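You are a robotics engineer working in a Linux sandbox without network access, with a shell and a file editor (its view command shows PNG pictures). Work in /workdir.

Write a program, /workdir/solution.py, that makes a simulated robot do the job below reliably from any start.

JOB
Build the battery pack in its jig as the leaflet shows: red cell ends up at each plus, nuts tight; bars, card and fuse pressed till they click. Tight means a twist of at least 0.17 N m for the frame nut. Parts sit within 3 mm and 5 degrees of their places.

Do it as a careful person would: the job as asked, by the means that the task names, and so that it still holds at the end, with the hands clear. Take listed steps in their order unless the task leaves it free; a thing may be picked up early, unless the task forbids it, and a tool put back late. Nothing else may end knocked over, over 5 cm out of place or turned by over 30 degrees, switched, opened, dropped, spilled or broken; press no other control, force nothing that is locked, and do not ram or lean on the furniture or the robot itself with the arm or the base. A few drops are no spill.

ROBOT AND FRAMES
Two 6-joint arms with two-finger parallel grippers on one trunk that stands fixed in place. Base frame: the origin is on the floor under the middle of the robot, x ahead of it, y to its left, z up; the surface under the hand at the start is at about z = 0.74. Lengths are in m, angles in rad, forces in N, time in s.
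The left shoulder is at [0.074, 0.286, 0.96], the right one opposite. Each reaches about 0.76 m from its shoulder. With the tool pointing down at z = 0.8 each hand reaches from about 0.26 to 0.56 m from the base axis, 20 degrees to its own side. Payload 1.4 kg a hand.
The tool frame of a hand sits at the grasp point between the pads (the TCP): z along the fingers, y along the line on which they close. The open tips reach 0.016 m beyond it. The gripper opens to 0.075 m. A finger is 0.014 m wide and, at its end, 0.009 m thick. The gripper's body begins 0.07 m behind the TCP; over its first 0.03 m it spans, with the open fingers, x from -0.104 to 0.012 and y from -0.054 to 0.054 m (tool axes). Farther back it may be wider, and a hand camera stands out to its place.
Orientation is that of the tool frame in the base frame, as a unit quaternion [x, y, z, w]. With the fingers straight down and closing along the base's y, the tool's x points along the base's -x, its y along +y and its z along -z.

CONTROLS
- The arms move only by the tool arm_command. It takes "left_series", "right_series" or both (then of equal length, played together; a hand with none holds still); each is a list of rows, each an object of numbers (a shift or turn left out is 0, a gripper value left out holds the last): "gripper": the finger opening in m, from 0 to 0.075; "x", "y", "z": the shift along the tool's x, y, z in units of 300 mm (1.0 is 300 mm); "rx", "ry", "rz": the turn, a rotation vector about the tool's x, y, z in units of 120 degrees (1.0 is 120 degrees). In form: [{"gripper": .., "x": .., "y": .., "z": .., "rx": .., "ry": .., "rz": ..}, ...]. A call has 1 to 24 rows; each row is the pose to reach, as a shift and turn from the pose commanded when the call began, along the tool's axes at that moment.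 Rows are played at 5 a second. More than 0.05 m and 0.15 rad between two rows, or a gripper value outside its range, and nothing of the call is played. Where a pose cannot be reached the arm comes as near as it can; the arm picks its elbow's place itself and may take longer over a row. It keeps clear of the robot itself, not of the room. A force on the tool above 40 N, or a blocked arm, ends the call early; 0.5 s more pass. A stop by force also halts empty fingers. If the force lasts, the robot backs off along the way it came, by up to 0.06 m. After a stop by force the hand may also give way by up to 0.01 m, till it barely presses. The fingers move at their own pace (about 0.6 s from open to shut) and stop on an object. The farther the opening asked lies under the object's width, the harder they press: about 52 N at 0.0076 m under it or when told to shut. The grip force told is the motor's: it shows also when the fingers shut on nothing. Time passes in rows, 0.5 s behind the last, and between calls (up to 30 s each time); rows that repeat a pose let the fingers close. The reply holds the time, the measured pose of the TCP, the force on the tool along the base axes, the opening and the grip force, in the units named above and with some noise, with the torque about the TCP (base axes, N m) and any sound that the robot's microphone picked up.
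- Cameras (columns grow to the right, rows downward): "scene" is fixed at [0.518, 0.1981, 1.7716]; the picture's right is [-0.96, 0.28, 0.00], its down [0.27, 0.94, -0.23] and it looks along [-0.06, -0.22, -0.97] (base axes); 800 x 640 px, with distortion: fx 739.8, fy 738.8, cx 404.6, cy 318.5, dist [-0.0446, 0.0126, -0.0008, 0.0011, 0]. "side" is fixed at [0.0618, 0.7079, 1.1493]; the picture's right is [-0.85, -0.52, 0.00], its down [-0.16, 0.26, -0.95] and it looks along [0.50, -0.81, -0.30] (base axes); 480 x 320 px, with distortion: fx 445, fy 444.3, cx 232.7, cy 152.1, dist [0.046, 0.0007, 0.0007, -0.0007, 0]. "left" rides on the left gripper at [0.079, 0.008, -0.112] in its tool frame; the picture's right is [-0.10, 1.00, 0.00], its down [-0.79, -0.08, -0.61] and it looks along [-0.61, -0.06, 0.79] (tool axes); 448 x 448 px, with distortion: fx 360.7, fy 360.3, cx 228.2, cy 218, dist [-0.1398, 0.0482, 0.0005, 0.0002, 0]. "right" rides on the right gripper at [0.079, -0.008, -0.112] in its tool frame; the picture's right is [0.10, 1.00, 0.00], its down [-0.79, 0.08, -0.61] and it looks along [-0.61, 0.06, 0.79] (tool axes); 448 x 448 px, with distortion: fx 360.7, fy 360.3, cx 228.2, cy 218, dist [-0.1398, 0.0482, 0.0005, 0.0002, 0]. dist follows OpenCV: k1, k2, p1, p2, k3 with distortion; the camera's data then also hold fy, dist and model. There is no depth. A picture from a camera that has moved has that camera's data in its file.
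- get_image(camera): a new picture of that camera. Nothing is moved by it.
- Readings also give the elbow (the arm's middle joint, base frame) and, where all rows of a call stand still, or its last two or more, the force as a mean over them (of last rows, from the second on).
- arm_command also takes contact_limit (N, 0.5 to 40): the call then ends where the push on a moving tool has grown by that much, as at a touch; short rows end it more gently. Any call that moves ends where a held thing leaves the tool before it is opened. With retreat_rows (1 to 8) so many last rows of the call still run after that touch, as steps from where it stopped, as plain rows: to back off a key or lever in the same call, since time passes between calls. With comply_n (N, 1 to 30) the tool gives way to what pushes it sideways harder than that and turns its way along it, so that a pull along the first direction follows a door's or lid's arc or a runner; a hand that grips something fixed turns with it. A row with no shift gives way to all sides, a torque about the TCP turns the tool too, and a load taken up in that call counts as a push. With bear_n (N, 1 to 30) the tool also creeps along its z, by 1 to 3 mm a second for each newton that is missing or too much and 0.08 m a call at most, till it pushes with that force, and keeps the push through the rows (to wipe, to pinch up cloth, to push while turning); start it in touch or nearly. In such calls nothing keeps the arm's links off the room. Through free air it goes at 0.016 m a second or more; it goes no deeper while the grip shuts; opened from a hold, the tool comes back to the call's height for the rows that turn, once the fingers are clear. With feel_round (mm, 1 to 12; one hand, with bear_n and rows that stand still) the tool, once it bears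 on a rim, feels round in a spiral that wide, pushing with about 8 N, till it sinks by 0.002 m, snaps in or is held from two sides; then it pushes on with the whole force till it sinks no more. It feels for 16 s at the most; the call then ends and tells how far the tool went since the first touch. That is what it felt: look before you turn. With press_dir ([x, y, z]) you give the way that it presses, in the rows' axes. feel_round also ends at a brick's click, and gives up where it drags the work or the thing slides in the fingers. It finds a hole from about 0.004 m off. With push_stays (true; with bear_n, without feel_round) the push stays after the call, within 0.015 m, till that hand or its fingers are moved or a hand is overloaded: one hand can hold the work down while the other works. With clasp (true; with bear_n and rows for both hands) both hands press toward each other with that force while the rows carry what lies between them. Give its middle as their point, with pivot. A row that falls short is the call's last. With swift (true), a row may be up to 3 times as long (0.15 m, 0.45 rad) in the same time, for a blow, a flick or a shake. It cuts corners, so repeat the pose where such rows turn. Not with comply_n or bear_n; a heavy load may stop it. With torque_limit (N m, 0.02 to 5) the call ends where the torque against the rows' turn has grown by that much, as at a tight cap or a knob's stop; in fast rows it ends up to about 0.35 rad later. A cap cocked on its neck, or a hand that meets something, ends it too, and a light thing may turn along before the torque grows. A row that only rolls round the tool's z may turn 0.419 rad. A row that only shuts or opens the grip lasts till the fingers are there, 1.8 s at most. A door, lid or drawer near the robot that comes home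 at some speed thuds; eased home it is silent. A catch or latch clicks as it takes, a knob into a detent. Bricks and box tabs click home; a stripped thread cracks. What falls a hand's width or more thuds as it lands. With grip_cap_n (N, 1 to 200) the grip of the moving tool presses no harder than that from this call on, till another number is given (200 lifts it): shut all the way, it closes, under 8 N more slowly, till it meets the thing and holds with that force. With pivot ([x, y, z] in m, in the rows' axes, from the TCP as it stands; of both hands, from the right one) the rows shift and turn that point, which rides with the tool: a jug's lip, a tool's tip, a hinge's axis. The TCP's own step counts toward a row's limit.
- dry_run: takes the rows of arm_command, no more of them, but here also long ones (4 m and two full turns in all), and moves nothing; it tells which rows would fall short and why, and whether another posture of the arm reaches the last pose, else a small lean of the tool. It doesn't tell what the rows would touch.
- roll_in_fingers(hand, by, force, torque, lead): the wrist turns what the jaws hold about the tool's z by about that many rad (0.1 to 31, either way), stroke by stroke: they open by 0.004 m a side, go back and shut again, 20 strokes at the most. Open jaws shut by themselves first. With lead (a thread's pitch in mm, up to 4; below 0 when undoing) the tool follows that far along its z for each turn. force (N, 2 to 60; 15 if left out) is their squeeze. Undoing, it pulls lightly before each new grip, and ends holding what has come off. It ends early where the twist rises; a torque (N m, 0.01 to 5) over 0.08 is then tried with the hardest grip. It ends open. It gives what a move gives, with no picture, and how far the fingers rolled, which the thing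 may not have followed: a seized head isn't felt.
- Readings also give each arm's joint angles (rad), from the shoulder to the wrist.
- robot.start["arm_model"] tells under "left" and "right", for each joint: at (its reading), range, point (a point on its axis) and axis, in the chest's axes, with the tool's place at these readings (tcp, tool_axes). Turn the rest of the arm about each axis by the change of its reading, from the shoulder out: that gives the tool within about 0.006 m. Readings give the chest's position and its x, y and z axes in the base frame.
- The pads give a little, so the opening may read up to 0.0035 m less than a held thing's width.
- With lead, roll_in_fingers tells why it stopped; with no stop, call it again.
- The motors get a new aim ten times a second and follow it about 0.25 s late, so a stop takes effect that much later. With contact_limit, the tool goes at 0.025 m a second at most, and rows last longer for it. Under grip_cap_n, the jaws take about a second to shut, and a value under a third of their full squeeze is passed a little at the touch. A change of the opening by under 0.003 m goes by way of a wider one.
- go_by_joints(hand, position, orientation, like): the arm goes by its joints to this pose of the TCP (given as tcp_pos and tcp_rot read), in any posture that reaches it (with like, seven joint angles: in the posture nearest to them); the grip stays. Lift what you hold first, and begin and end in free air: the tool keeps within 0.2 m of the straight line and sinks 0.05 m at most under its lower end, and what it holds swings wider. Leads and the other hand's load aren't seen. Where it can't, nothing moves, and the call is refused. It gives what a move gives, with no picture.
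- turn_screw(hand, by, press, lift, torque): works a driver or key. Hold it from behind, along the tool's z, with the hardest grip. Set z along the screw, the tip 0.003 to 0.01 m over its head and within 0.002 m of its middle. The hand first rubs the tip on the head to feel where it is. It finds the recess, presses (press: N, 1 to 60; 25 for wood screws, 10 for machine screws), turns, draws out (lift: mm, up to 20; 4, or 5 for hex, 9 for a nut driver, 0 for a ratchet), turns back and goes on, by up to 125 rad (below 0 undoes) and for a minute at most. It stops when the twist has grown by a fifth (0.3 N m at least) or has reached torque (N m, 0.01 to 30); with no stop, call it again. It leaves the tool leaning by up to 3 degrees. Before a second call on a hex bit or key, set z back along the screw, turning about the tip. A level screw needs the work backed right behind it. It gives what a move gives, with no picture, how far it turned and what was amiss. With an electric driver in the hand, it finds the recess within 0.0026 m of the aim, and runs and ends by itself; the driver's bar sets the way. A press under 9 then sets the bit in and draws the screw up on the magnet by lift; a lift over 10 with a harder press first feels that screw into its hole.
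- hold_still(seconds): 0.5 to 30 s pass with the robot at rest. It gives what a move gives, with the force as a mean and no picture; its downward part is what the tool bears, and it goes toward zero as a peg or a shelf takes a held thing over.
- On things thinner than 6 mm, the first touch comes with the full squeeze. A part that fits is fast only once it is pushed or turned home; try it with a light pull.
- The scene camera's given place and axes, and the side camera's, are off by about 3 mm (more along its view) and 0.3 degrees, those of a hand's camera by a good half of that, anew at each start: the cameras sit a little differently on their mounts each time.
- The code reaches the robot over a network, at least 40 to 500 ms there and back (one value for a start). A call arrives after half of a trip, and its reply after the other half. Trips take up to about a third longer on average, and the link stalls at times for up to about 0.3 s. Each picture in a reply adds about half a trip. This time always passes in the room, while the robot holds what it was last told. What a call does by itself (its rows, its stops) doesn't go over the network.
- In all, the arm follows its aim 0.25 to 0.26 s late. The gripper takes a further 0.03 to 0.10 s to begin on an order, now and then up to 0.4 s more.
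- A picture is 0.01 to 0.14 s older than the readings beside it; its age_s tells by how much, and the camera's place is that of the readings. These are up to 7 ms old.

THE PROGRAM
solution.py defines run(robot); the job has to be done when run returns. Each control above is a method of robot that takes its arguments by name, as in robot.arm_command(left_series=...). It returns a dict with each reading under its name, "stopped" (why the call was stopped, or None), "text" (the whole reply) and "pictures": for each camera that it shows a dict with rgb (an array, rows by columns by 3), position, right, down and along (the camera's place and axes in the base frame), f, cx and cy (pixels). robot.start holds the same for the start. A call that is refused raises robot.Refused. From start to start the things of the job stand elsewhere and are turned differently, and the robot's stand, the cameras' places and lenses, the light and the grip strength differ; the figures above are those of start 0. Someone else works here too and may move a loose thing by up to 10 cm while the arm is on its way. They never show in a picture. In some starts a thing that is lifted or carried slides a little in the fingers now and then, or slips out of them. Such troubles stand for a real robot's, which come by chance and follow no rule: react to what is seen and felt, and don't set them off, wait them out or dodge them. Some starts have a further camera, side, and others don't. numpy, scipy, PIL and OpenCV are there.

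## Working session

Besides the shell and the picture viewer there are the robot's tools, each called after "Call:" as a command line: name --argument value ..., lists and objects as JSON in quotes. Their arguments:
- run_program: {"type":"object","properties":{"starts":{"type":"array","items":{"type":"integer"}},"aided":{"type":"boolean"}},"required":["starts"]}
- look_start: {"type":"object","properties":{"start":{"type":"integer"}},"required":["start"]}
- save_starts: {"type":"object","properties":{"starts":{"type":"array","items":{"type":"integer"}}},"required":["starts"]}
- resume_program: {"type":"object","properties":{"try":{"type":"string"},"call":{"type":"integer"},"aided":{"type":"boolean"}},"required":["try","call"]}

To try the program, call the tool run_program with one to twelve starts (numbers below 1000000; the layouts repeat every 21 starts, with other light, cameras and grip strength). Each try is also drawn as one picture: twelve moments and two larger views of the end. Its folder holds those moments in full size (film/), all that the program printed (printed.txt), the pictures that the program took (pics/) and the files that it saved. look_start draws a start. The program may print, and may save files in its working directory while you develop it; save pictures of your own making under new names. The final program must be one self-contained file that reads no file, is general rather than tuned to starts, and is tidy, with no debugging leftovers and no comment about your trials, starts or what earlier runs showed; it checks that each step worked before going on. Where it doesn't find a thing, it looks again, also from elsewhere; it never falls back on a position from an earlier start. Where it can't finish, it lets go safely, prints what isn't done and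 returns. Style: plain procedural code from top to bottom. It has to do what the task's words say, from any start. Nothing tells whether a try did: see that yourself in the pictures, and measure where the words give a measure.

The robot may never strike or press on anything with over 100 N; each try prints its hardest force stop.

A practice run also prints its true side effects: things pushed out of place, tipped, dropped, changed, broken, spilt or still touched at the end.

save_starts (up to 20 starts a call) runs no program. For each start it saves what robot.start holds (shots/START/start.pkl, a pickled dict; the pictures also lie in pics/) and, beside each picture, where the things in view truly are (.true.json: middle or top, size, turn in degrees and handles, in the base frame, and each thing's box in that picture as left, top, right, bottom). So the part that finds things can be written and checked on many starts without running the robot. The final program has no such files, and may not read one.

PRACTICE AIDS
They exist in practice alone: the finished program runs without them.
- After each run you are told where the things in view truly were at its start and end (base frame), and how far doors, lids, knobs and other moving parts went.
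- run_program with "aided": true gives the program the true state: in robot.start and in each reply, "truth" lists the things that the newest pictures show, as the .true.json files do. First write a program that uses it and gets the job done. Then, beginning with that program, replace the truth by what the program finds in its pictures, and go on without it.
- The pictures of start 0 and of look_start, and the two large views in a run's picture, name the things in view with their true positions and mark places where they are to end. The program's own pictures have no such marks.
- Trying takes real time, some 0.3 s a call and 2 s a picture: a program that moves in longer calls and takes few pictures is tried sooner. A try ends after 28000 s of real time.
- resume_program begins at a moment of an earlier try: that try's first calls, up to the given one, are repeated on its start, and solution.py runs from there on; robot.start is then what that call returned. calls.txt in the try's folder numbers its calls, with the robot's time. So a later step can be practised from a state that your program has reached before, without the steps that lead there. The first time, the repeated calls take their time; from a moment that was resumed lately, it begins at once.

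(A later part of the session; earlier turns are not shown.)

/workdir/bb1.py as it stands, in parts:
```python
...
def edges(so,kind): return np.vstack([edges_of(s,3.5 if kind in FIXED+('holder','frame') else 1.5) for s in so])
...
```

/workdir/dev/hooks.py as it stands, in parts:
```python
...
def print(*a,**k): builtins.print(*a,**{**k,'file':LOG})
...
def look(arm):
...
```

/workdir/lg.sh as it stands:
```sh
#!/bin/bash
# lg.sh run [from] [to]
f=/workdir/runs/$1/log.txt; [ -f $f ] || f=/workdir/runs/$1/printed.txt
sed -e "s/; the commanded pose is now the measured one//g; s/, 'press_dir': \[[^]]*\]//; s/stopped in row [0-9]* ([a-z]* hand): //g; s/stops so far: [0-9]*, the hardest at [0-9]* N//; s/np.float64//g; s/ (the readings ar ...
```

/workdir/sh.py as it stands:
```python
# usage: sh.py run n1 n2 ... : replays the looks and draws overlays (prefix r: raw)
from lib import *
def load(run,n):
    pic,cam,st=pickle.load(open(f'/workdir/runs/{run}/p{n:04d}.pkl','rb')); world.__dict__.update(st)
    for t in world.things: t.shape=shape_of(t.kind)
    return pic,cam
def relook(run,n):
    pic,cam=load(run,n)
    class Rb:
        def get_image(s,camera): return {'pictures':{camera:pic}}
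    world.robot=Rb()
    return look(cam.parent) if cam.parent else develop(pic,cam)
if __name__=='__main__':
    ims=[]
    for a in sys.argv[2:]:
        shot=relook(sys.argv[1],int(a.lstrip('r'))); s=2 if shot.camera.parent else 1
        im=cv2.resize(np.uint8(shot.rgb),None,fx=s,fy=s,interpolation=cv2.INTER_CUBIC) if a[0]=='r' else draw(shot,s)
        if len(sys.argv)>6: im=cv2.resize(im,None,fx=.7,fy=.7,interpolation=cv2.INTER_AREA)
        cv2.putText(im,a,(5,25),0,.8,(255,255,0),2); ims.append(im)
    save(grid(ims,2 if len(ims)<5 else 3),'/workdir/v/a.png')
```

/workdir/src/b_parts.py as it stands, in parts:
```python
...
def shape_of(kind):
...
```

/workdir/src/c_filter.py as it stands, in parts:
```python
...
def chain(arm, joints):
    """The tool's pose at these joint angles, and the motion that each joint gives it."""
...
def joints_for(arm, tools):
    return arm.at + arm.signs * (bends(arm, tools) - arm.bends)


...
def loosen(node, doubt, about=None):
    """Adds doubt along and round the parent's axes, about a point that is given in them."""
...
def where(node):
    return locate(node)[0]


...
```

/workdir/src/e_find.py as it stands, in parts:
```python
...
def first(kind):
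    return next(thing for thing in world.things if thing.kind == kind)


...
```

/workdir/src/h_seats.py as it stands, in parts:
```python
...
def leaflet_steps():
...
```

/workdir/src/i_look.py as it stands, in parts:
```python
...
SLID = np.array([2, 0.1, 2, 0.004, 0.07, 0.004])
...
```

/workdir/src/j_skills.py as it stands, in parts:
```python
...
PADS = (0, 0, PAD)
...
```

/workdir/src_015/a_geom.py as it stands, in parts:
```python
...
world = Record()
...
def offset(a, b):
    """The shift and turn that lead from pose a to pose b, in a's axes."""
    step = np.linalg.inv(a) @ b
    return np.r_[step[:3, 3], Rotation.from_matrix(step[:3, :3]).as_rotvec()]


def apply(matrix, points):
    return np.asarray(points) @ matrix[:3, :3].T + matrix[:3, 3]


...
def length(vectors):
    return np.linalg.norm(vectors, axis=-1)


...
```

```bash
cd /workdir; cat > k4.py <<'E'
from lib import *
out,arm=pickle.load(open('runs/017_start22/comp.pkl','rb'))
A=[];B=[]
for rec in out:
    r0=rec[0][1]
    for told,read,q,F,M in rec:
        q=joints_for(arm,read); dq=joints_for(arm,told)-q; mo=chain(arm,q)[1]
        J=np.vstack([mo[:3]+np.cross(mo[3:].T,read[:3,3]).T,mo[3:]]); J[:3]/=1000
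        tau=-J.T@np.r_[F,M]; A.append(dq); B.append(tau)
        print((told-r0)[:3,3].round(1),(read-r0)[:3,3].round(1),np.round(F,1),(dq*1000).round(0),tau.round(2))
    print()
A=np.array(A);B=np.array(B)
for i in range(6):
    p=np.polyfit(A[:,i],B[:,i],1); print(i,p,np.std(B[:,i]-np.polyval(p,A[:,i])),np.std(B[:,i]))
E
python k4.py | cut -c1-150 | awk 'NR<=46 || NR>=45 && NR%2==0 || /^[0-5] /'
```

```text
[-0.1  0.1 -1.1] [0. 0. 0.] [-3.6  0.  12.1] [-0.  3. -1. -1. -1.  0.] [-1.03  4.25  1.93 -0.1   0.1   0.05]
[-0.1  0.1 -2.6] [ 0.2 -0.2 -0.2] [-3.1 -0.5 15.1] [ 0.  7. -0. -4. -1.  5.] [-0.69  5.45  2.68  0.06 -0.16  0.03]
[-0.1  0.1 -4.1] [ 0.3 -0.3 -0.5] [-5.2 -0.7 17.3] [-1.  9.  1. -7. -4.  5.] [-1.22  6.02  2.58 -0.23  0.02  0.04]
[-0.1  0.1 -5.6] [ 0.3 -0.4 -0.6] [-6.3 -1.4 19.6] [ -0.  13.   2. -12.  -4.   5.] [-1.28  6.73  2.67 -0.39 -0.06  0.05]
[-0.1  0.1 -7.1] [ 0.4 -0.4 -0.9] [-6.1 -1.8 22.9] [ -3.  15.   2. -14. -10.  10.] [-1.13  7.98  3.4  -0.29 -0.21  0.09]
[-0.1  0.1 -8.6] [ 0.1 -0.5 -1.4] [-7.3 -2.7 28.3] [ -4.  17.   4. -19. -11.   9.] [-1.14  9.87  4.16 -0.37 -0.35  0.08]
[ -0.1   0.1 -10.1] [-0.2 -0.8 -2.9] [-10.4  -3.5  27.2] [ -6.  15.   7. -26. -15.   9.] [-1.75  8.96  2.79 -1.07 -0.13  0.12]
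[ -0.1   0.1 -11.6] [-0.5 -1.1 -3.9] [-8.7 -2.9 29.9] [ -6.  18.   6. -27. -15.   9.] [-1.49 10.25  4.02 -0.6  -0.3   0.13]
[ -0.1   0.1 -13.1] [-0.6 -1.6 -5.3] [-10.4  -2.   30.8] [ -4.  17.   8. -33. -13.  11.] [-2.19 10.44  3.95 -0.75 -0.07  0.09]
[ -0.1   0.1 -14.6] [-0.9 -1.8 -5.8] [-10.6  -2.9  34.1] [ -6.  20.   7. -35. -17.  10.] [-2.   11.64  4.48 -0.73 -0.26  0.13]
[ -0.1   0.1 -16.1] [-0.7 -1.9 -6. ] [-12.9  -4.7  34.2] [ -5.  22.  12. -43. -16.  14.] [-2.05 11.21  3.4  -1.38 -0.24  0.17]
[ -0.1   0.1 -17.6] [ 1.2  0.7 -0.2] [-5.4 -2.  13.8] [-10.  40.  12. -44. -25.  19.] [-0.84  4.47  1.3  -0.64 -0.16  0.1 ]

[ 0.   0.2 -1.3] [0. 0. 0.] [-0.3  0.1  4.3] [ 0.  3.  1. -3. -0.  0.] [-0.11  1.64  0.71 -0.28  0.1  -0.  ]
[ 0.   0.2 -2.8] [-0.2  0.  -0.2] [1.9 0.7 6.5] [ 1.  5.  2. -7.  3.  3.] [ 0.28  2.91  1.85  0.15 -0.04  0.  ]
[ 0.   0.2 -4.3] [ 0.  -0.1 -0.4] [0.  0.5 7.3] [  2.   7.   4. -11.   3.   2.] [-0.15  2.95  1.46 -0.28  0.16 -0.03]
[ 0.   0.2 -5.8] [-0.1 -0.2 -0.8] [ 0.5  0.5 11.1] [  2.   9.   4. -13.   3.   2.] [ 0.    4.49  2.27 -0.4   0.17 -0.04]
[ 0.   0.2 -7.3] [-0.3  0.  -0.8] [ 2.3  0.  13. ] [  2.  11.   6. -18.   5.   2.] [ 0.64  5.47  3.03 -0.19 -0.04  0.  ]
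[ 0.   0.2 -8.8] [-0.6  0.2 -0.9] [ 3.1  1.4 14.7] [  2.  15.   5. -19.   7.   4.] [ 0.42  6.39  3.83  0.08  0.09 -0.05]
[  0.    0.2 -10.3] [-0.5  0.  -1.2] [ 0.5 -0.1 16.5] [  3.  15.   8. -25.   8.   5.] [ 0.13  6.65  3.23 -0.67  0.18  0.05]
[  0.    0.2 -11.8] [-1.1  0.3 -1.6] [ 1.8 -0.6 18.9] [  2.  18.   8. -27.  11.   5.] [ 0.65  7.71  3.9  -0.63  0.09  0.06]
[  0.    0.2 -13.3] [-1.3  0.4 -1.7] [ 3.1  1.3 20.9] [  2.  21.   8. -31.  11.   4.] [ 0.43  8.86  4.99 -0.22  0.28 -0.02]
[  0.    0.2 -14.8] [-1.3  0.3 -2. ] [ 1.7 -0.4 22.5] [  3.  23.   9. -34.  14.   5.] [ 0.57  9.17  4.61 -0.76  0.17  0.05]
[  0.    0.2 -16.3] [-1.6  0.2 -2.3] [ 0.5 -0.8 24.1] [  3.  24.  11. -39.  15.   6.] [ 0.4   9.64  4.56 -1.08  0.32  0.03]
[  0.    0.2 -17.8] [-2.  -0.1 -2.7] [ 0.6 -0.8 25.9] [  3.  24.  16. -47.  16.   6.] [ 0.38 10.36  4.89 -1.18  0.31  0.07]
[  0.    0.2 -19.3] [-3.2 -0.8 -3.7] [ 1.4 -1.3 27. ] [  3.  27.  10. -48.  15.   6.] [ 0.81 10.77  5.13 -1.21  0.2   0.05]
[  0.    0.2 -20.8] [-3.2 -0.9 -3.9] [ 0.2 -1.4 27.6] [  4.  29.  12. -52.  18.   9.] [ 0.47 10.88  4.95 -1.44  0.28  0.08]
[  0.    2.2 -20.8] [-3.5 -0.5 -4.1] [ 1.8 -2.4 28.4] [  6.  27.  14. -59.  16.   8.] [ 1.26 11.3   5.27 -1.37  0.07  0.09]
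[  0.    4.2 -20.8] [-3.5 -0.2 -3.8] [ 2.5 -2.4 28.9] [  9.  28.  12. -61.  18.  14.] [ 1.46 11.58  5.52 -1.31  0.03  0.09]
[  0.    2.2 -20.8] [-3.3 -0.5 -3.5] [ 3.9 -0.6 28. ] [  6.  25.  19. -64.  17.  11.] [ 1.27 11.58  6.07 -0.75  0.07  0.03]
[  0.    0.2 -20.8] [-3.2 -0.9 -3.8] [ 1.9 -0.4 28.4] [  3.  29.  14. -55.  17.   6.] [ 0.63 11.45  5.66 -1.1   0.25  0.04]
[  0.   -1.8 -20.8] [-3.  -1.2 -3.8] [ 3.1  0.5 28.2] [  3.  26.  19. -55.  23.   6.] [ 0.67 11.61  6.11 -0.74  0.3   0.01]
[  0.   -3.8 -20.8] [-3.1 -1.7 -4.4] [ 2.1  1.5 29. ] [  3.  26.  16. -47.  29.   4.] [ 0.09 11.96  6.29 -0.71  0.62 -0.04]
[  0.   -1.8 -20.8] [-3.5 -1.  -4. ] [ 1.4 -0.8 28.7] [  5.  28.  13. -50.  31.   8.] [ 0.66 11.56  5.63 -1.13  0.42  0.01]
[  0.    0.2 -20.8] [-3.7 -0.6 -3.8] [ 2.1 -2.5 27.8] [  6.  30.   9. -51.  28.  10.] [ 1.37 11.13  5.29 -1.21  0.1   0.1 ]
[  2.    0.2 -20.8] [-3.3 -0.7 -3.6] [ 1.4 -1.9 29. ] [  5.  28.  12. -59.  28.   8.] [ 0.95 11.55  5.4  -1.39  0.26  0.11]
[  4.    0.2 -20.8] [-2.6 -0.6 -3.4] [ 0.7 -1.6 28.1] [  2.  28.  12. -63.  27.   5.] [ 0.71 11.13  5.08 -1.48  0.3   0.06]
[  2.    0.2 -20.8] [-3.2 -0.9 -3.8] [ 3.1 -0.3 28.9] [  5.  27.  14. -60.  27.   8.] [ 0.95 11.85  6.08 -0.91  0.31  0.02]
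[  0.    0.2 -20.8] [-3.4 -0.8 -3.7] [ 4.4 -1.  28. ] [  7.  27.  15. -56.  28.  10.] [ 1.52 11.59  6.13 -0.69  0.04  0.05]
[ -2.    0.2 -20.8] [-3.6 -0.8 -3.8] [ 3.6 -0.3 28.2] [  8.  29.  13. -48.  24.  11.] [ 1.12 11.64  6.15 -0.69  0.2  -0.01]
[ -4.    0.2 -20.8] [-4.2 -0.7 -4.2] [ 4.8 -1.4 29.5] [  8.  28.  16. -46.  19.  13.] [ 1.8  12.15  6.46 -0.69  0.01  0.02]
[ -2.    0.2 -20.8] [-3.9 -0.9 -4.5] [ 1.5 -2.2 27.3] [  6.  28.  12. -47.  20.  11.] [ 1.07 10.87  5.11 -1.24  0.08  0.12]
[  0.    0.2 -20.8] [-3.7 -0.9 -4.5] [ 0.1 -1.5 28.3] [  3.  30.   8. -49.  18.   6.] [ 0.49 11.13  5.03 -1.5   0.33  0.07]
[  0.    0.2 -19.3] [-3.3 -0.8 -3.7] [ 2.8 -0.1 27. ] [  4.  27.  10. -49.  18.   6.] [ 0.77 11.04  5.69 -0.83  0.18  0.04]
[  0.    0.2 -17.8] [-3.1 -0.7 -3.4] [ 1.7 -0.6 26.6] [  4.  24.  11. -46.  18.   7.] [ 0.67 10.72  5.27 -1.05  0.27  0.01]
[  0.    0.2 -16.3] [-2.   0.5 -2.4] [ 1.5 -0.5 24.7] [  4.  21.  16. -44.  20.   7.] [ 0.57 10.    4.93 -0.94  0.28  0.03]
[  0.    0.2 -13.3] [-1.6  0.5 -1.9] [ 2.6  1.5 21.6] [  5.  18.  11. -33.  20.   7.] [ 0.24  9.12  5.05 -0.29  0.37 -0.04]
[  0.    0.2 -10.3] [-1.3  0.6 -1.3] [ 1.1  0.6 15.5] [  4.  14.   8. -25.  19.   7.] [ 0.11  6.39  3.33 -0.42  0.3  -0.01]
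[ 0.   0.2 -7.3] [-1.1  0.7 -1. ] [-1.7 -2.2 11.9] [  5.  10.   5. -16.  21.   8.] [ 0.23  4.32  1.39 -1.16  0.14  0.08]
[ 0.   0.2 -4.3] [-1.   1.1 -0.5] [-3.2 -2.8  7.4] [  3.   5.   5. -11.  18.   8.] [-0.02  2.26  0.03 -1.32  0.12  0.12]
[ 0.   0.2 -1.3] [-0.8  1.2 -0.1] [-1.1 -1.7  4.4] [ 2.  2. -0. -1. 14.  6.] [ 0.23  1.48  0.25 -0.61 -0.02  0.07]

[-0.4 -0.6 -2.7] [ 0.6  1.2 -0.5] [0.3 0.4 6.7] [-3.  3. -1.  9. -6. -3.] [-0.04  2.66  1.85  0.72 -0.41 -0.01]
[-0.4 -0.6 -5.7] [ 3.2  2.8 -1. ] [ 0.1 -0.4  6.7] [-1.  6. -1. 22. -9. -1.] [ 0.14  2.54  1.55  0.58 -0.52  0.05]
[-0.4 -0.6 -8.7] [ 4.6  3.8 -2. ] [-3.7 -1.3 11.4] [ -2.   8.  -0.  28. -15.   1.] [-0.64  3.87  1.54  0.47 -0.6   0.08]
[ -0.4  -0.6 -11.7] [ 7.7  6.  -2.3] [-0.6  1.   9.4] [ -2.   8.   2.  43. -23.  -0.] [-0.51  3.77  2.53  1.03 -0.48  0.  ]
[ -0.4  -0.6 -14.7] [10.6  7.3 -2.9] [-1.3 -0.8  9.5] [ -1.   9.   2.  59. -31.  -1.] [-0.15  3.57  1.88  0.77 -0.65  0.04]
[ -0.4  -0.6 -17.7] [12.5  7.4 -3.5] [ 0.3 -0.6 11.2] [ -1.  12.   0.  69. -42.   0.] [ 0.26  4.51  2.81  1.24 -0.9  -0.01]
[ -0.4  -0.6 -20.7] [14.3  7.4 -4.2] [-3.5 -3.1 14.5] [ -3.  12.   3.  70. -58.  -0.] [ 0.02  5.06  1.91  0.77 -1.17  0.07]
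[ -0.4   3.4 -20.7] [13.5 10.8 -4.9] [-2.5 -2.2 13.8] [ -4.  12.   1.  69. -57.   2.] [ 0.    5.01  2.24  0.9  -1.1   0.06]
[ -0.4  -0.6 -20.7] [14.   9.4 -4.9] [-0.5  2.3 10.9] [ -6.   9.   2.  81. -55.  -1.] [-0.87  4.65  3.36  1.48 -0.57 -0.03]
[ -0.4  -4.6 -20.7] [14.2  8.9 -5. ] [-2.1  2.1 12.3] [ -7.   6.   8.  83. -44.  -9.] [-1.22  5.04  3.31  1.48 -0.52 -0.09]
[ -0.4  -0.6 -20.7] [13.9  9.9 -5.1] [-2.8 -1.6 13.5] [ -4.  10.   4.  76. -47.  -3.] [-0.28  4.99  2.34  1.01 -0.94 -0.  ]
[  3.6  -0.6 -20.7] [15.1  9.5 -4.7] [-9.4 -1.  18.1] [-10.  15.   0.  67. -50.  -7.] [-2.32  6.23  2.14  0.84 -0.67 -0.04]
[ -0.4  -0.6 -20.7] [14.   9.4 -4.8] [-2.1  0.5 12.6] [ -4.  11.   2.  79. -48.   3.] [-0.77  4.94  2.89  1.25 -0.74  0.02]
[ -4.4  -0.6 -20.7] [12.1 11.1 -4.9] [ 2.4  1.5 10.2] [ -0.   6.   5.  92. -43.   9.] [ 0.16  4.59  3.65  1.65 -0.76 -0.02]
[ -0.4  -0.6 -20.7] [13.8  9.5 -4.9] [-2.  -1.2 12. ] [ -4.  11.   1.  80. -50.  -4.] [-0.18  4.49  2.24  0.96 -0.9   0.04]
[ -0.4  -0.6 -17.7] [13.9  9.3 -4.3] [-0.3  1.3 10. ] [ -3.   3.   2.  86. -46.  -2.] [-0.48  4.29  3.    1.38 -0.63 -0.09]
[ -0.4  -0.6 -14.7] [12.   9.1 -3.5] [3.2 2.7 4.8] [ -2.   2.   1.  77. -34.  -5.] [ 0.09  2.73  2.92  1.39 -0.38 -0.13]
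[ -0.4  -0.6 -11.7] [10.4  9.5 -2.8] [3.7 3.1 2.3] [ -1.  -0.   1.  74. -23.  -7.] [ 0.06  1.82  2.52  1.23 -0.14 -0.13]
[-0.4 -0.6 -8.7] [ 8.4  8.4 -1.7] [1.9 1.6 1.2] [  1.   0.   2.  60. -11.  -8.] [ 0.02  0.92  1.29  0.62 -0.08 -0.04]
[-0.4 -0.6 -5.7] [ 5.8  6.6 -1.3] [2.2 2.1 1.9] [-1. -2. -3. 55. -7. -6.] [-0.02  1.33  1.74  0.85 -0.13 -0.1 ]
[-0.4 -0.6 -2.7] [ 2.4  3.6 -0.2] [0.8 1.3 2.5] [-3. -0. -2. 28. -6. -6.] [-0.18  1.29  1.28  0.6  -0.14 -0.05]
[-0.4 -0.6  0.3] [0.3 0.9 0.1] [ 0.1 -0.8  2. ] [-2. -3. -1. 11. -4. -7.] [ 0.32  0.71  0.31  0.11 -0.32  0.  ]
0 [171.61  -0.06] 0.46798249825630694 0.8313254077614314
1 [330.31   1.84] 1.4322737476754164 3.552540666845233
2 [240.29   1.91] 0.9004382738852569 1.6102554134854756
3 [17.78 -0.12] 0.28870977262624775 0.9543273050031612
4 [14.37 -0.07] 0.15990189699965876 0.41733695068900317
5 [ 8.09 -0.01] 0.04756245349709673 0.06686107459690822
```

```bash
cd /workdir; ./lg.sh 017_start22 | grep -v "^     e" | awk '!/n3 d/' | head -40; ls runs/017_start22/*.pkl; python sh.py 017_start22 $(ls runs/017_start22/p0*.pkl | sed 's/.*p0*//; s/.pkl//' | head -3)
```

```text
  41 t98 l n23 d[-157.0 491.3 168.6] got[-158.1 490.4 174.7] F[2.3 1.8 0.8] gap62.4  
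  42 t102 r n19 d[164.8 511.6 -169.3] got[162.6 513.2 -165.2] F[0.2 0.3 1.0] gap0.0  
  43 look r hand [-1.1 0.8 -2.9 -0.2 0.1 0.3] holder!! 0.22/0.72
  44 t105 r n5 d[2.5 -2.4 -31.8] got[2.9 -1.8 -29.9] F[-1.7 0.6 8.2] gap0.0  
  57 t121 r n4 d[0.4 0 39.7] got[-0.2 -3.1 32.1] F[-0.4 0.6 -0.9] gap0.0   
  58 t123 r n6 d[5.8 3.6 -2.2] got[5.6 3.7 0.2] F[-2.6 -2.1 0.7] gap0.0   
  59 look r hand [0.2 1.5 0.6 0.1 -0.2 0] holder 0.45/0.83[2.0 -2.5 0.8 -0.1 0.2 0.5]
  60 t125 r n4 d[0.2 -1.5 -26.5] got[-0.2 -1.3 -25.8] F[-1.6 -1.6 1.8] gap0.0   
  105 t182 r n4 d[0.3 -0.1 39.9] got[-0.2 -0.2 36.8] F[0.1 0.5 -0.8] gap0.2   
  106 t184 r n9 d[-5.2 -4.2 -21.2] got[-4.2 -3.9 -19.3] F[0.4 0.4 1.8] gap0.2   
  107 look r hand [-1.2 -1.0 -0.9 0.1 -0.3 0.1] holder!! 0.29/0.51
  108 t186 r n4 d[-1.3 1.1 -27.9] got[0.2 -0.2 -26.2] F[0.7 0.8 1.6] gap0.2   
  109 t187 r n2 d[-1.4 1.3 -1.5] got[-0.5 3.0 -0.6] F[-0.3 -1.1 2.6] gap0.2   
  110 t188 r n2 d[-0.9 -1.8 -0.8] got[1.3 -0.1 0.3] F[-1.3 -1.3 1.2] gap0.2   
  111 t189 r n2 d[-2.1 -1.6 -1.2] got[-0.5 -0.8 -0.3] F[1.7 1.5 2.0] gap0.2   
  156 t246 r n4 d[0.3 -0.2 39.3] got[-4.6 -4.4 33.7] F[0.0 -1.0 -1.3] gap0.2   
runs/017_start22/comp.pkl
runs/017_start22/p0043.pkl
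runs/017_start22/p0059.pkl
runs/017_start22/p0107.pklTraceback (most recent call last):
  File "/workdir/sh.py", line 16, in <module>
    shot=relook(sys.argv[1],int(a.lstrip('r'))); s=2 if shot.camera.parent else 1
                            ~~~^^^^^^^^^^^^^^^
ValueError: invalid literal for int() with base 10: 'kl'
```

View /workdir/v/a.png

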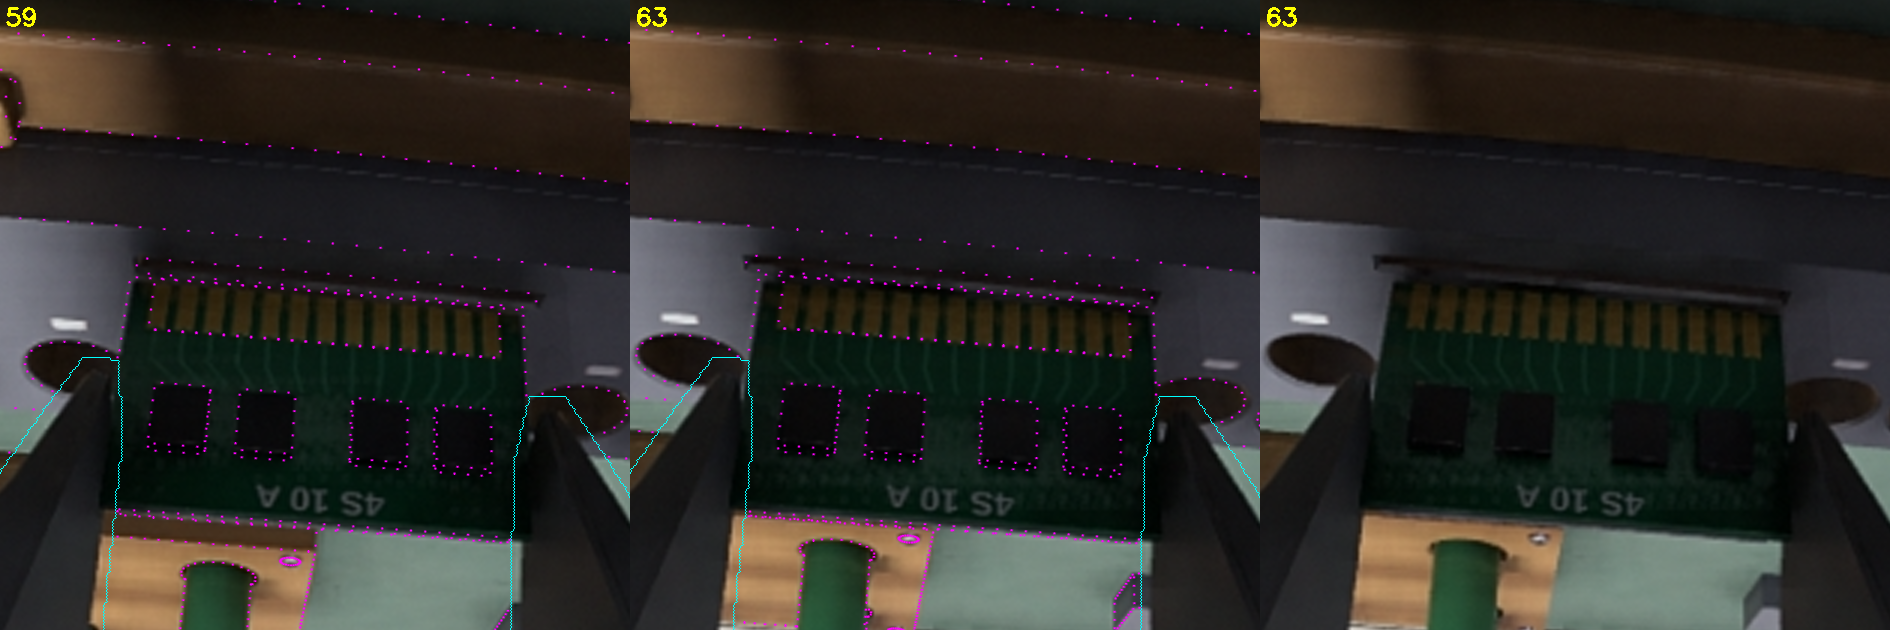

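```bash
cd /workdir; python sh.py 017_start22 43 59 107
```

```text
(no output)
```

View /workdir/v/a.png

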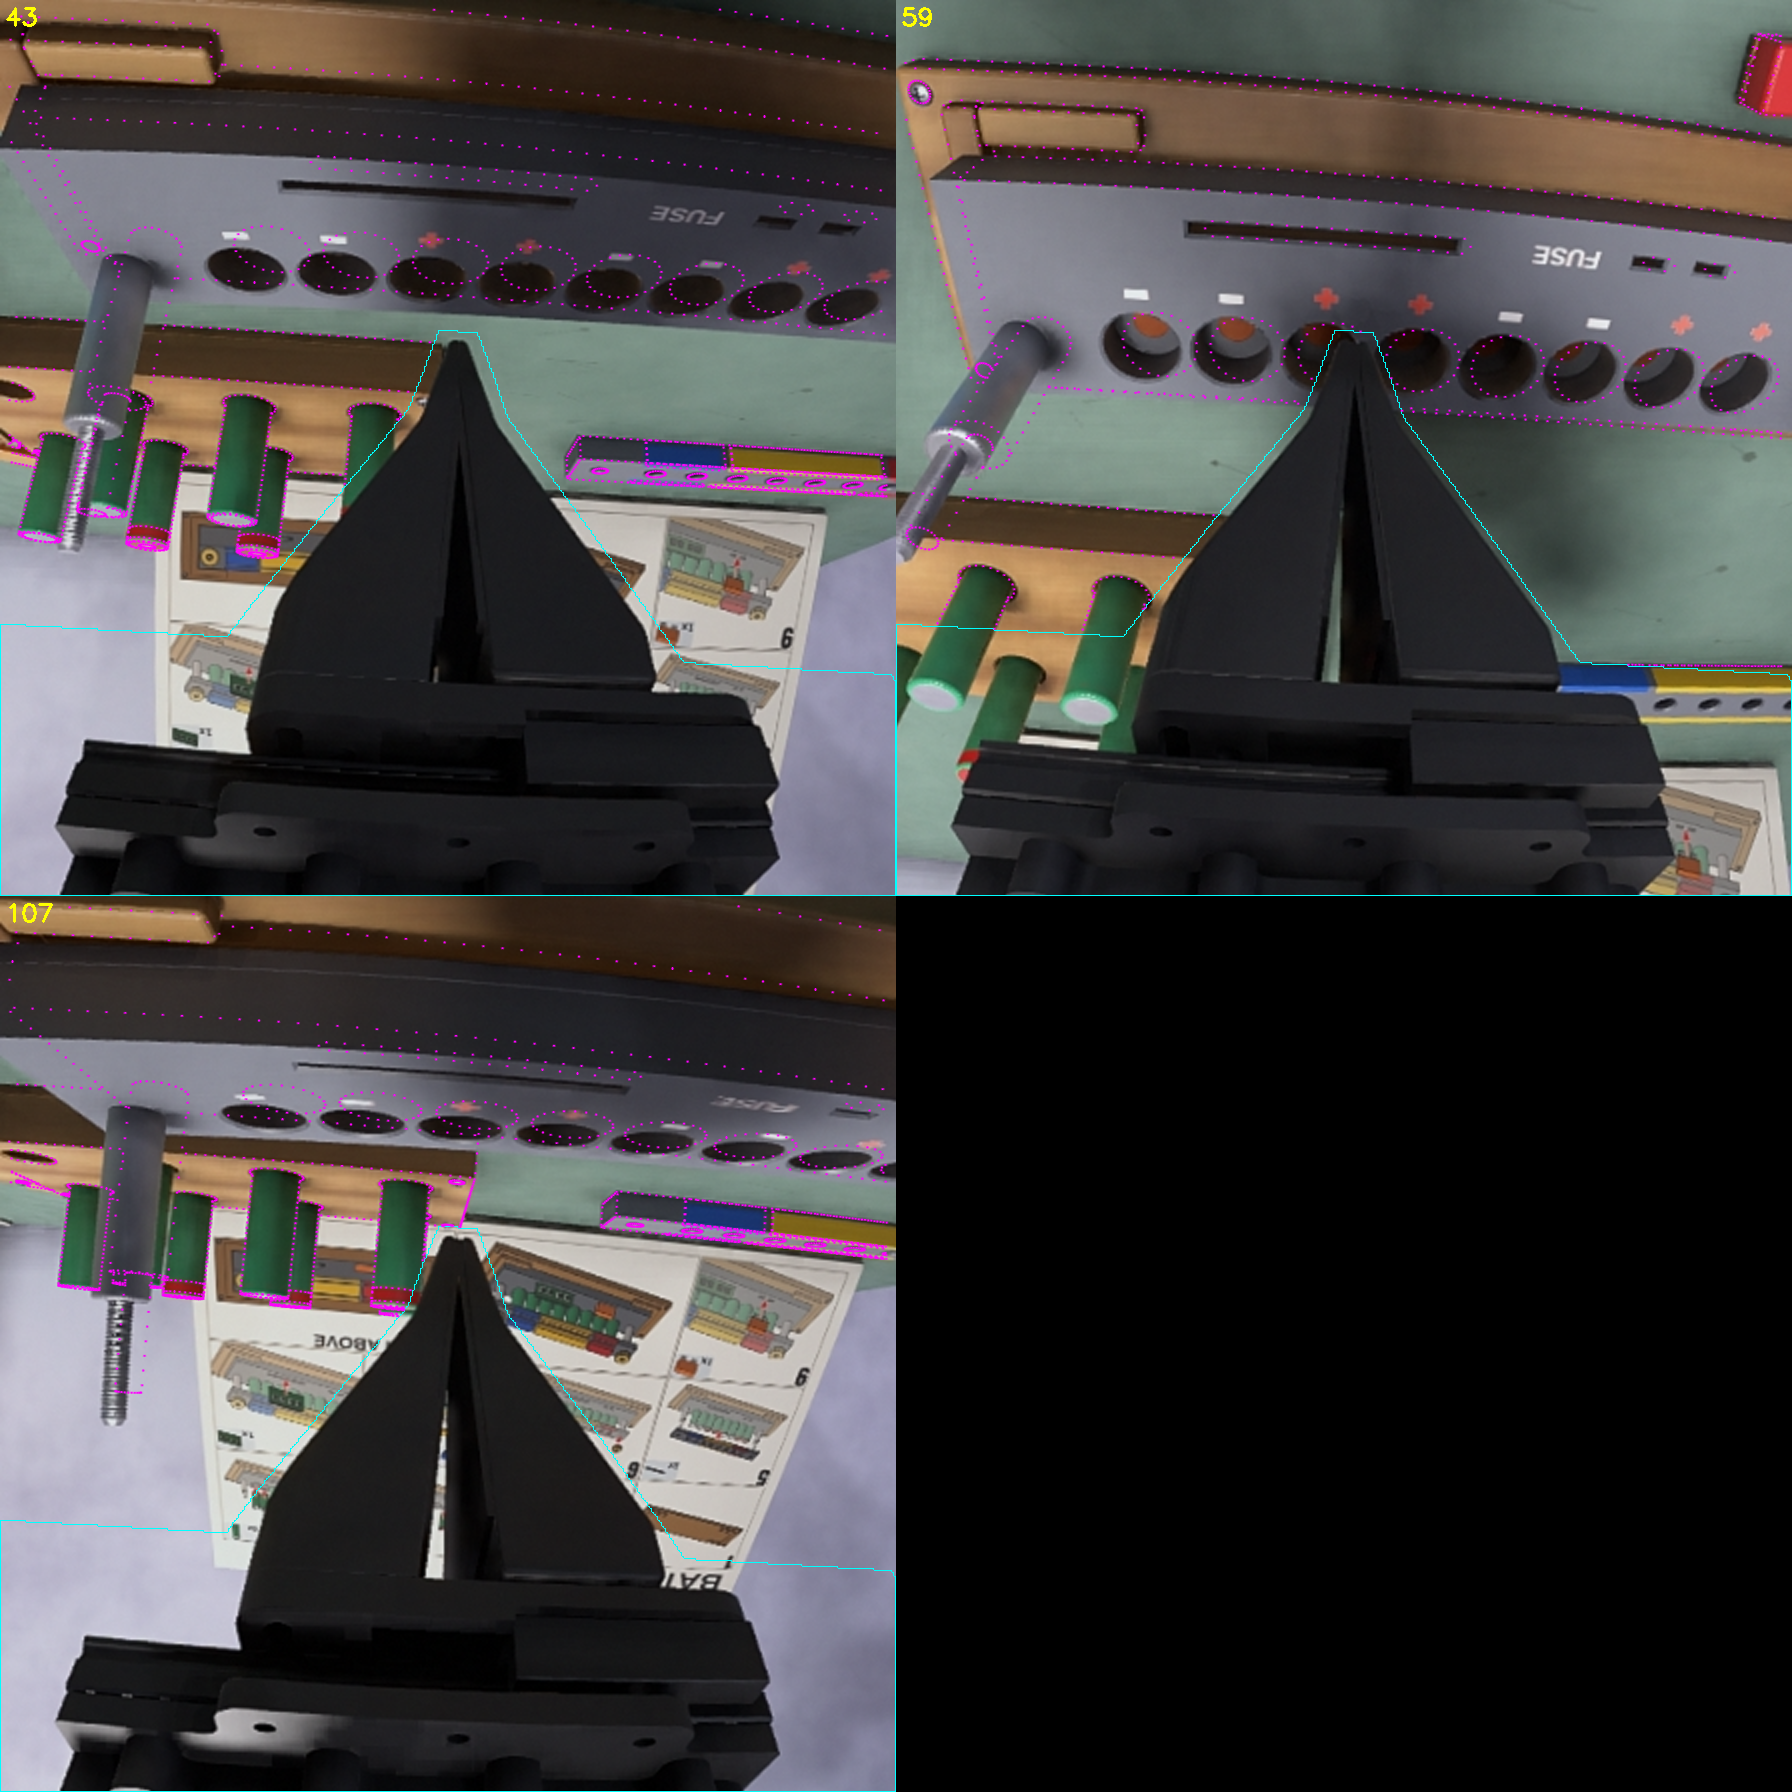

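```bash
cd /workdir; W=220 ./lg.sh 016_start23 70 78; for r in 014_start10 014_start2 014_start9 015_start2 015_start9 016_start21 016_start24 016_start30 016_start38; do echo == $r; W=200 ./lg.sh $r | grep -B4 -A3 "snap" | grep -v "look\|dry" | sed 's/ d\[[^]]*\]//' | cut -c1-130| head -${N:-26}; done | head -120
```

```text
  70 t168 r n2 d[1.9 -1.2 -1.5] got[2.5 -1.6 -0.8] F[-1.4 -1.6 0.9] gap58.7  
  71 t169 r n2 d[-0.4 0.2 -0.7] got[-0.6 0.3 -0.7] F[-0.7 -0.5 0.6] gap58.7  
      from [-0.2 0.1 14.8]
  72 t172 r n10 d[0.0 0 0] got[0.2 0.7 -14.6] F[-1.6 -1.6 6.4] gap58.7 {'bear_n': 6} 
      to   [0 0.3 0.7]
  73 look r hand [-0.6 0 -0.4 -0.2 0 0] card 0.80/0.84[-2.4 0 -0.2 0 4.1 0]
      out 1.4 card [-2.3 0.3 1.2] [0.0 3.9 -0.1]
      from [-2.3 0.3 1.2]
  74 t176 r n10 d[0 0 0] got[0.9 -0.2 -6.4] F[-8.9 -4.5 27.9] gap58.7 {'bear_n': 28} 
      to   [-0.8 -0.5 -5.0]
  75 t177 r n3 d[0.0 0 0] got[1.0 2.9 -3.0] F[-1.5 -1.6 3.1] gap71.0  FORCE 40 N  FORCE 40 N
  76 t178 r n4 d[0.3 -0.4 40.3] got[-0.4 -2.9 36.3] F[-1.1 -0.9 -0.6] gap71.0   
  77 look r hand [0.4 0.1 -0.1 0.1 0 0.1] holder 0.75/0.77[0.4 -0.1 0 0 0 0] card 0.75/0.84[-0.1 0.7 5.2 0.8 2.4 -0.1]
      out 0.5 card [-0.6 0.3 0.2] [0.2 5.4 -0.4]
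the card does not sit in its place
  78 t181 l n2 d[0.0 0 0] got[0.0 0 0] F[0.0 -1.2 0.2] gap62.3   
== 014_start10
== 014_start2
== 014_start9
  302 t854 l n2 got[-1.5 -1.9 -0.2] F[0.4 1.4 0.7] gap14.6  
  303 t855 l n2 got[0.5 1.4 -1.4] F[-2.3 2.0 -0.5] gap14.6  
   before [-0.1 -0.2 8.1 0.3 0 0] [-0.1 -0.2 8.1]
  304 t857 l n10 got[1.2 1.7 -5.3] F[3.0 -4.3 6.3] gap14.6 {'bear_n': 25, 'feel_round': 3} SANK  [0.0002, 0005, 0009] heard: snap 
   after [1.4 1.7 3.0 0.1 -0.7 0.2] [1.4 1.7 3.0]
   seen [1.2 2.8 5.1 2.7 -0.8 0] [1.3 2.8 5.1]
--
  353 t923 l n2 got[0.5 0.5 -0.3] F[-0.5 -2.0 6.3] gap14.6  
  354 t924 l n2 got[-0.1 -0.1 -0.3] F[1.1 -2.3 7.2] gap14.6  
  355 t925 l n2 got[-0.2 0.2 -0.2] F[1.1 -4.4 10.5] gap14.6  
   before [0.4 0 8.9 0.1 0.1 0.4] [-0.4 0 8.9]
  356 t932 l n10 got[-0.3 2.4 -3.5] F[-0.1 0.4 2.1] gap14.6 {'bear_n': 25, 'feel_round': 3} SANK  [0.0002, 0028, 004] heard: snap 
   after [0.1 -2.7 5.4 -0.4 1.3 0.1] [-0.1 2.8 5.4]
   seen [-0.8 -3.0 5.5 -0.4 1.5 0.1] [0.8 3.0 5.5]
--
  375 t961 l n2 got[-0.4 -2.9 -2.8] F[-1.9 2.1 1.9] gap14.3  
  376 t962 l n2 got[-0.2 1.1 0.9] F[-0.1 1.2 -0.6] gap14.3  
  377 t963 l n2 got[0.4 0 0] F[-2.0 1.9 0.3] gap14.3  
   before [-0.1 -0.5 8.1 0.1 -0.2 0.2] [-0.1 -0.5 8.1]
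  378 t965 l n10 got[-0.2 3.5 -5.0] F[0.7 -0.5 2.6] gap14.3 {'bear_n': 25, 'feel_round': 3} SANK  [0.0001, 0004, 0007] heard: snap
   after [-0.2 3.0 3.2 0.2 -0.3 0.3] [-0.2 3.0 3.2]
   seen [-0.2 2.8 3.8 0.2 -0.5 0.1] [-0.2 2.9 3.8]
== 015_start2
== 015_start9
== 016_start21
      to   [1.3 -0.6 1.0]
      out 2.2 card [0.1 0 2.0] [0.2 -1.1 -0.3]
      from [0.1 0 2.0]
  112 t246 r n10 got[4.2 -0.6 -8.5] F[-15.4 -3.4 28.6] gap58.6 {'bear_n': 28}  heard: snap
      to   [5.8 -1.8 -6.2]
  113 t248 r n3 got[-0.5 0.5 -3.9] F[-7.2 -1.6 13.3] gap65.8  
  114 t249 r n4 got[-3.8 -1.8 33.7] F[-0.9 -1.0 -2.2] gap65.6  
--
      to   [3.4 -0.6 4.5]
      out 7.3 fuse [5.8 -0.7 7.0] [0.5 -2.0 -0.5]
      from [5.8 -0.7 7.0]
  161 t316 r n10 got[2.4 0.1 -6.8] F[-6.8 0.6 5.8] gap27.6 {'bear_n': 28} FORCE 46 N heard: snap  FORCE 46 N
      to   [7.7 -1.4 -0.2]
  162 t318 r n3 got[2.2 -0.6 0.2] F[-0.9 -0.8 0.4] gap34.8   
  163 t319 r n4 got[-0.8 -1.2 37.2] F[-0.3 -0.1 -1.6] gap34.8   
== 016_start24
      to   [-0.5 1.3 1.0]
      out 0.7 card [-1.1 0.5 0.5] [-0.2 2.6 0]
      from [-1.1 0.5 0.5]
  101 t237 r n10 got[2.5 -1.4 -5.9] F[-8.9 -5.0 27.6] gap58.9 {'bear_n': 28}  heard: snap
      to   [1.3 -1.3 -5.3]
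  102 t238 r n3 got[0.5 2.2 -0.9] F[-1.4 -0.6 4.9] gap72.6  FORCE 40 N heard: pop  FORCE 40 N
  103 t239 r n4 got[1.1 -3.0 38.9] F[0.5 -0.3 -1.2] gap73.2   
== 016_start30
      to   [2.5 -0.6 10.1]
      out 11.7 fuse [2.8 0.5 11.5] [-0.1 -2.1 -0.6]
      from [2.8 0.5 11.5]
  398 t809 r n10 got[1.8 0.4 -8.8] F[-0.4 0.7 0.9] gap27.8 {'bear_n': 6, 'feel_round': 5} SANK  [0.0018, 0008, 0103] heard: snap S
      to   [6.1 0.1 2.4]
  400 t811 r n3 got[-0.1 0.1 -0.3] F[-0.6 -0.8 1.3] gap34.7  
== 016_start38
  185 t358 r n3 got[1.7 -1.1 -20.4] F[-2.5 -0.6 1.2] gap74.5  
  186 t359 r n2 got[-0.1 1.3 1.2] F[0.3 -1.2 1.1] gap74.5  
  187 t360 r n2 got[-1.8 0.1 -1.0] F[0.8 -0.1 0] gap74.5  
  188 t361 r n3 got[-0.2 -0.4 -0.2] F[-0.8 -1.5 2.5] gap58.9   heard: snap
  189 t363 r n4 got[-2.9 -3.3 35.1] F[-0.3 0.6 -3.3] gap58.9  
  190 t365 r n6 got[-1.8 2.2 -1.3] F[1.3 0.9 -1.1] gap58.9  
```

```bash
cd /workdir; for r in 015_start2 015_start9 014_start9; do echo == $r; W=200 ./lg.sh $r | grep -A2 -B1 "bear_n\|PICK" | grep "PICK\|bear_n\|before\|seen" | sed 's/ d\[[^]]*\]//; s/F\[[^]]*\]//; s/at\[[^]]*\]//; s/pad\[[^]]*\]//; s/^   before \[[^]]*\]/   before/; s/^   seen \[[^]]*\]/   seen/' | cut -c1-105 | tr '\n' '|' | sed 's/|PICK/\nPICK/g; s/  */ /g; s/n10 //g; s/gap[0-9.]* //g; s/.bear_n.: //g; s/.feel_round.: //g' | cut -c1-330; echo; done
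```

```text
== 015_start2

== 015_start9

== 014_start9
PICK holder left cost 0.3 legs 1 pitch 15/15 
PICK plus cell left cost 0.5 legs 1 pitch 15/15 | before [0 -0.2 10.7]| 53 t124 l got[0.4 -0.4 -15.2] {8, 3} [0.0008, 0002, 0]
PICK plus cell left cost 0.9 legs 1 pitch 22/23 | before [0.2 -0.3 11.4]| 76 t168 l got[-0.6 -2.7 -16.7] {8, 3} [0.0006, 0004, 0001]
PICK plus cell right cost 1.2 legs 1 pitch 30/30 | before [-0.4 0 10.9]| 100 t219 r got[-1.6 0 -18.3] {8, 3} [0002, 0011, 0005]
PICK plus cell right cost 1.8 legs 1 pitch 30/30 | before [-0.3 -0.5 11.0]| 121 t248 r got[-0.7 2.7 -16.4] {8, 3} SANK [0.0004, 0007, 0141] S
PICK minus cell right cost 1.2 legs 1 pitch 22/22 | before [1.1 1.6 12.7]| 145 t293 r got[1.9 -2.6 -19.7] {8, 3} [0.0003, 0006, 0]
PICK minus cell right cost 1.1 legs 1 pitch 23/22 | before [0.1 -0.2 11.6]| 165 t321 r got[-0.3 2.3 -15.6] {8, 3} SANK [0.001, 0008, 0136] SA
PICK minus cell right cost 0.9 legs 1 pitch 23/22 | before [0.2 0.4 11.4]| 186 t364 r got[1.6 -0.5 -17.7] {8, 3} [0.0007, 0003, 0]
PICK minus cell left cost 1.5 legs 1 pitch 30/30 | before [-1.0 1.0 10.5]| 211 t405 l got[-0.2 -4.2 -14.9] {8, 3} SANK [0001, 003, 014] SANK
PICK frame left cost 3.2 legs 1 pitch 30/30 | before [0.2 -0.4 29.9]| 236 t451 l got[0.0 -1.2 -31.7] {8, 3} [0.0007, 0001, 0005]
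PICK nut left cost 0.4 legs 1 pitch 0/0 | before [0.0 0.1 15.9]| 257 t496 l got[-0.8 -2.8 -10.7] {8, 3} [0.0005, 0, 0012]
PICK nut left cost 1.1 legs 1 pitch 0/0 | before [-0.3 -0.1 16.1]| 282 t806 l got[-2.0 -1.8 -1.9] {8, 3} [0001, 0004, 0]
PICK blue bar left cost 3.6 legs 1 pitch 0/0 | before [-0.1 -0.2 8.1]| 304 t857 l got[1.2 1.7 -5.3] {25, 3} SANK [0.0002, 0005, 0009] he
PICK yellow bar right cost 9.9 legs 2 pitch 23/22 
PICK yellow bar left cost 2.5 legs 1 pitch 0/0 | before [-0.4 0 8.9]| 356 t932 l got[-0.3 2.4 -3.5] {25, 3} SANK [0.0002, 0028, 004] he
PICK red bar left cost 1.0 legs 1 pitch 0/0 | before [-0.1 -0.5 8.1]| 378 t965 l got[-0.2 3.5 -5.0] {25, 3} SANK [0.0001, 0004, 0007] h
PICK card right cost 4.2 legs 1 pitch 27/30 | before [0.6 1.2 14.9]| 407 t1016 r got[-0.3 0.4 -7.4] {25, 3} [0.0003, 0015, 0018]
PICK fuse right cost 16.5 legs 2 pitch 15/15 
PICK fuse right cost 7.2 legs 1 pitch -30/60 | before [0.1 0.1 12.0]| 456 t1079 r got[4.5 -0.1 -13.9] {25, 3} SANK right hand out of rea|
```

```bash
cd /workdir; cat > cs3.py <<'E'
from sh import *
import re,subprocess
def onrim(kind,lo,hi):
    out=[]
    for k in (21,22,23,24,30,38):
        run=f'016_start{k}'; L=subprocess.run(['./lg.sh',run],capture_output=True,text=True).stdout.split('\n')
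        for a,b in zip(L,L[1:]):
            m=re.match(r'\s+out \S+ '+kind+r' \[(\S+) (\S+) (\S+)\]',b)
            if m and ' look ' in a and lo<float(m[3])<hi: out.append((run,int(a.split()[0])))
    return out
def measure(run,n,kind,scale):
    pic,cam=load(run,n); t=first(kind); arm=cam.parent
    if t.parent is not arm: return None
    base=[s for s in leaflet_steps() if s.kind==kind][0]; seatp=lambda:where(first('holder'))@base.local
    if length(where(t)[:3,3]-seatp()[:3,3])>40: return None
    sh=shape_of(kind); t.shape=Record(**sh.__dict__); t.shape.edges=sh.edges.copy(); t.shape.edges[:,:3]=(sh.edges[:,:3]-(0,0,30))*scale+(0,0,30)
    loosen(t,2*SLID,PADS)
    class Rb:
        def get_image(s,camera): return {'pictures':{camera:pic}}
    world.robot=Rb(); look(arm)
    foot=apply(np.linalg.inv(seatp())@where(t),(0,0,30-30*scale)); d=offset(seatp(),where(t)); pad=apply(np.linalg.inv(t.local),PADS)
    return np.r_[foot,d[4]*57.3,pad[0],pad[2],t.result.support]
if __name__=='__main__':
    P=onrim('card',12.5,15.5); print(len(P))
    for run,n in P[::2]:
        r=[measure(run,n,'card',s) for s in (1,1.01)]
        if r[0] is not None: print(run,n,r[0],r[1])
E
OMP_NUM_THREADS=1 python cs3.py
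```

```text
67
016_start21 71 [ 6.21 -0.07 14.11 -1.2  -0.22 30.4   0.62] [ 8.54 -0.07 13.43 -1.79 -2.21 30.86  0.59]
016_start21 83 [ 6.21  1.26 13.75 -2.81 -1.16 30.51  0.64] [ 7.52  1.36 13.23 -3.11 -2.28 30.8   0.67]
016_start21 97 [ 7.85  0.54 13.95 -2.75 -0.53 30.41  0.65] [ 8.25  0.6  13.18 -0.53 -2.09 30.85  0.65]
016_start22 63 [ 1.91  1.22 13.9   0.9  -7.84 30.06  0.74] [ 3.22  1.29 13.02  0.87 -9.15 30.62  0.74]
016_start22 75 [ 2.04  0.44 13.66  0.66 -8.06 30.34  0.79] [ 3.34  0.49 12.79  0.59 -9.33 30.91  0.8 ]
016_start22 89 [-0.85 -1.87 14.14  0.71 -6.88 30.08  0.74] [ 0.42 -1.81 13.22  0.7  -8.15 30.68  0.75]
016_start22 104 [ 0.34 -0.83 13.41  1.02 -8.08 30.31  0.77] [ 3.48 -0.56 12.74 -5.31 -7.76 31.67  0.65]
016_start23 61 [-0.87 -0.26 14.01  1.71 -4.16 29.4   0.79] [ 0.39 -0.18 13.17  1.66 -5.41 29.9   0.79]
016_start23 104 [ 1.23  0.77 13.94 -1.44 -6.24 28.03  0.71] [ 2.08  0.73 13.58 -2.03 -6.78 28.18  0.73]
016_start23 115 [ 1.97  1.99 13.81  2.36 -6.09 27.63  0.73] [ 3.21  2.   13.27  2.29 -7.32 27.82  0.73]
016_start23 130 [ 6.68  1.05 13.83 -2.37 -5.89 27.94  0.74] [ 7.74  1.07 13.42 -2.65 -6.8  28.13  0.75]
016_start23 143 [ 1.33 -0.24 13.6  -1.8  -5.79 27.97  0.7 ] [ 0.57 -0.2  12.88  2.89 -7.34 27.87  0.77]
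016_start30 65 [ 1.72  0.72 14.06 -2.69 -6.54 28.73  0.76] [ 5.07  1.01 11.9  -3.62 -9.28 30.89  0.7 ]
016_start30 77 [ 2.17 -1.13 13.8   0.13 -7.31 28.61  0.73] [ 3.53 -1.04 12.92  0.11 -8.66 29.19  0.74]
016_start30 88 [ 2.28 -0.18 13.53  1.31 -7.42 28.84  0.66] [ 3.6  -0.09 12.63  1.28 -8.74 29.41  0.66]
016_start30 103 [ 1.91  0.18 13.86 -0.3  -6.83 28.73  0.79] [ 3.44  0.28 12.79 -0.34 -8.34 29.51  0.79]
016_start30 167 [ 0.83  5.96 14.01 -5.55 -1.68 29.15  0.84] [ 2.27  5.97 13.41 -5.6  -3.02 29.6   0.84]
016_start30 181 [ 1.32  4.74 13.89 -5.85 -1.7  29.16  0.82] [ 2.74  4.75 13.28 -5.94 -3.01 29.61  0.82]
016_start30 230 [ 7.1  -5.51 14.63 -4.15  7.92 29.52  0.69] [ 8.48 -5.42 14.32 -4.15  6.57 29.63  0.7 ]
016_start30 244 [ 7.37 -5.87 14.21 -5.17  8.29 29.4   0.67] [ 8.75 -5.8  13.92 -5.26  6.98 29.5   0.67]
016_start30 258 [11.63 -6.67 14.35 -9.11  7.85 29.41  0.71] [13.01 -6.59 14.14 -9.21  6.58 29.53  0.71]
016_start30 274 [ 5.15  4.36 13.38 -7.84  7.62 29.43  0.68] [ 6.53  4.38 13.15 -7.96  6.35 29.53  0.68]
016_start38 100 [ 0.63  1.5  14.09  4.73 -0.91 29.66  0.77] [ 1.99  1.6  13.48  4.69 -2.29 29.86  0.77]
016_start38 115 [ 9.07 -0.75 13.37 -4.19 -1.07 29.83  0.72] [10.3  -0.73 13.09 -5.57 -1.55 29.94  0.71]
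016_start38 131 [-1.44  0.1  13.23  3.57 -0.96 29.64  0.69] [-0.05  0.18 12.62  3.51 -2.35 29.86  0.71]
```

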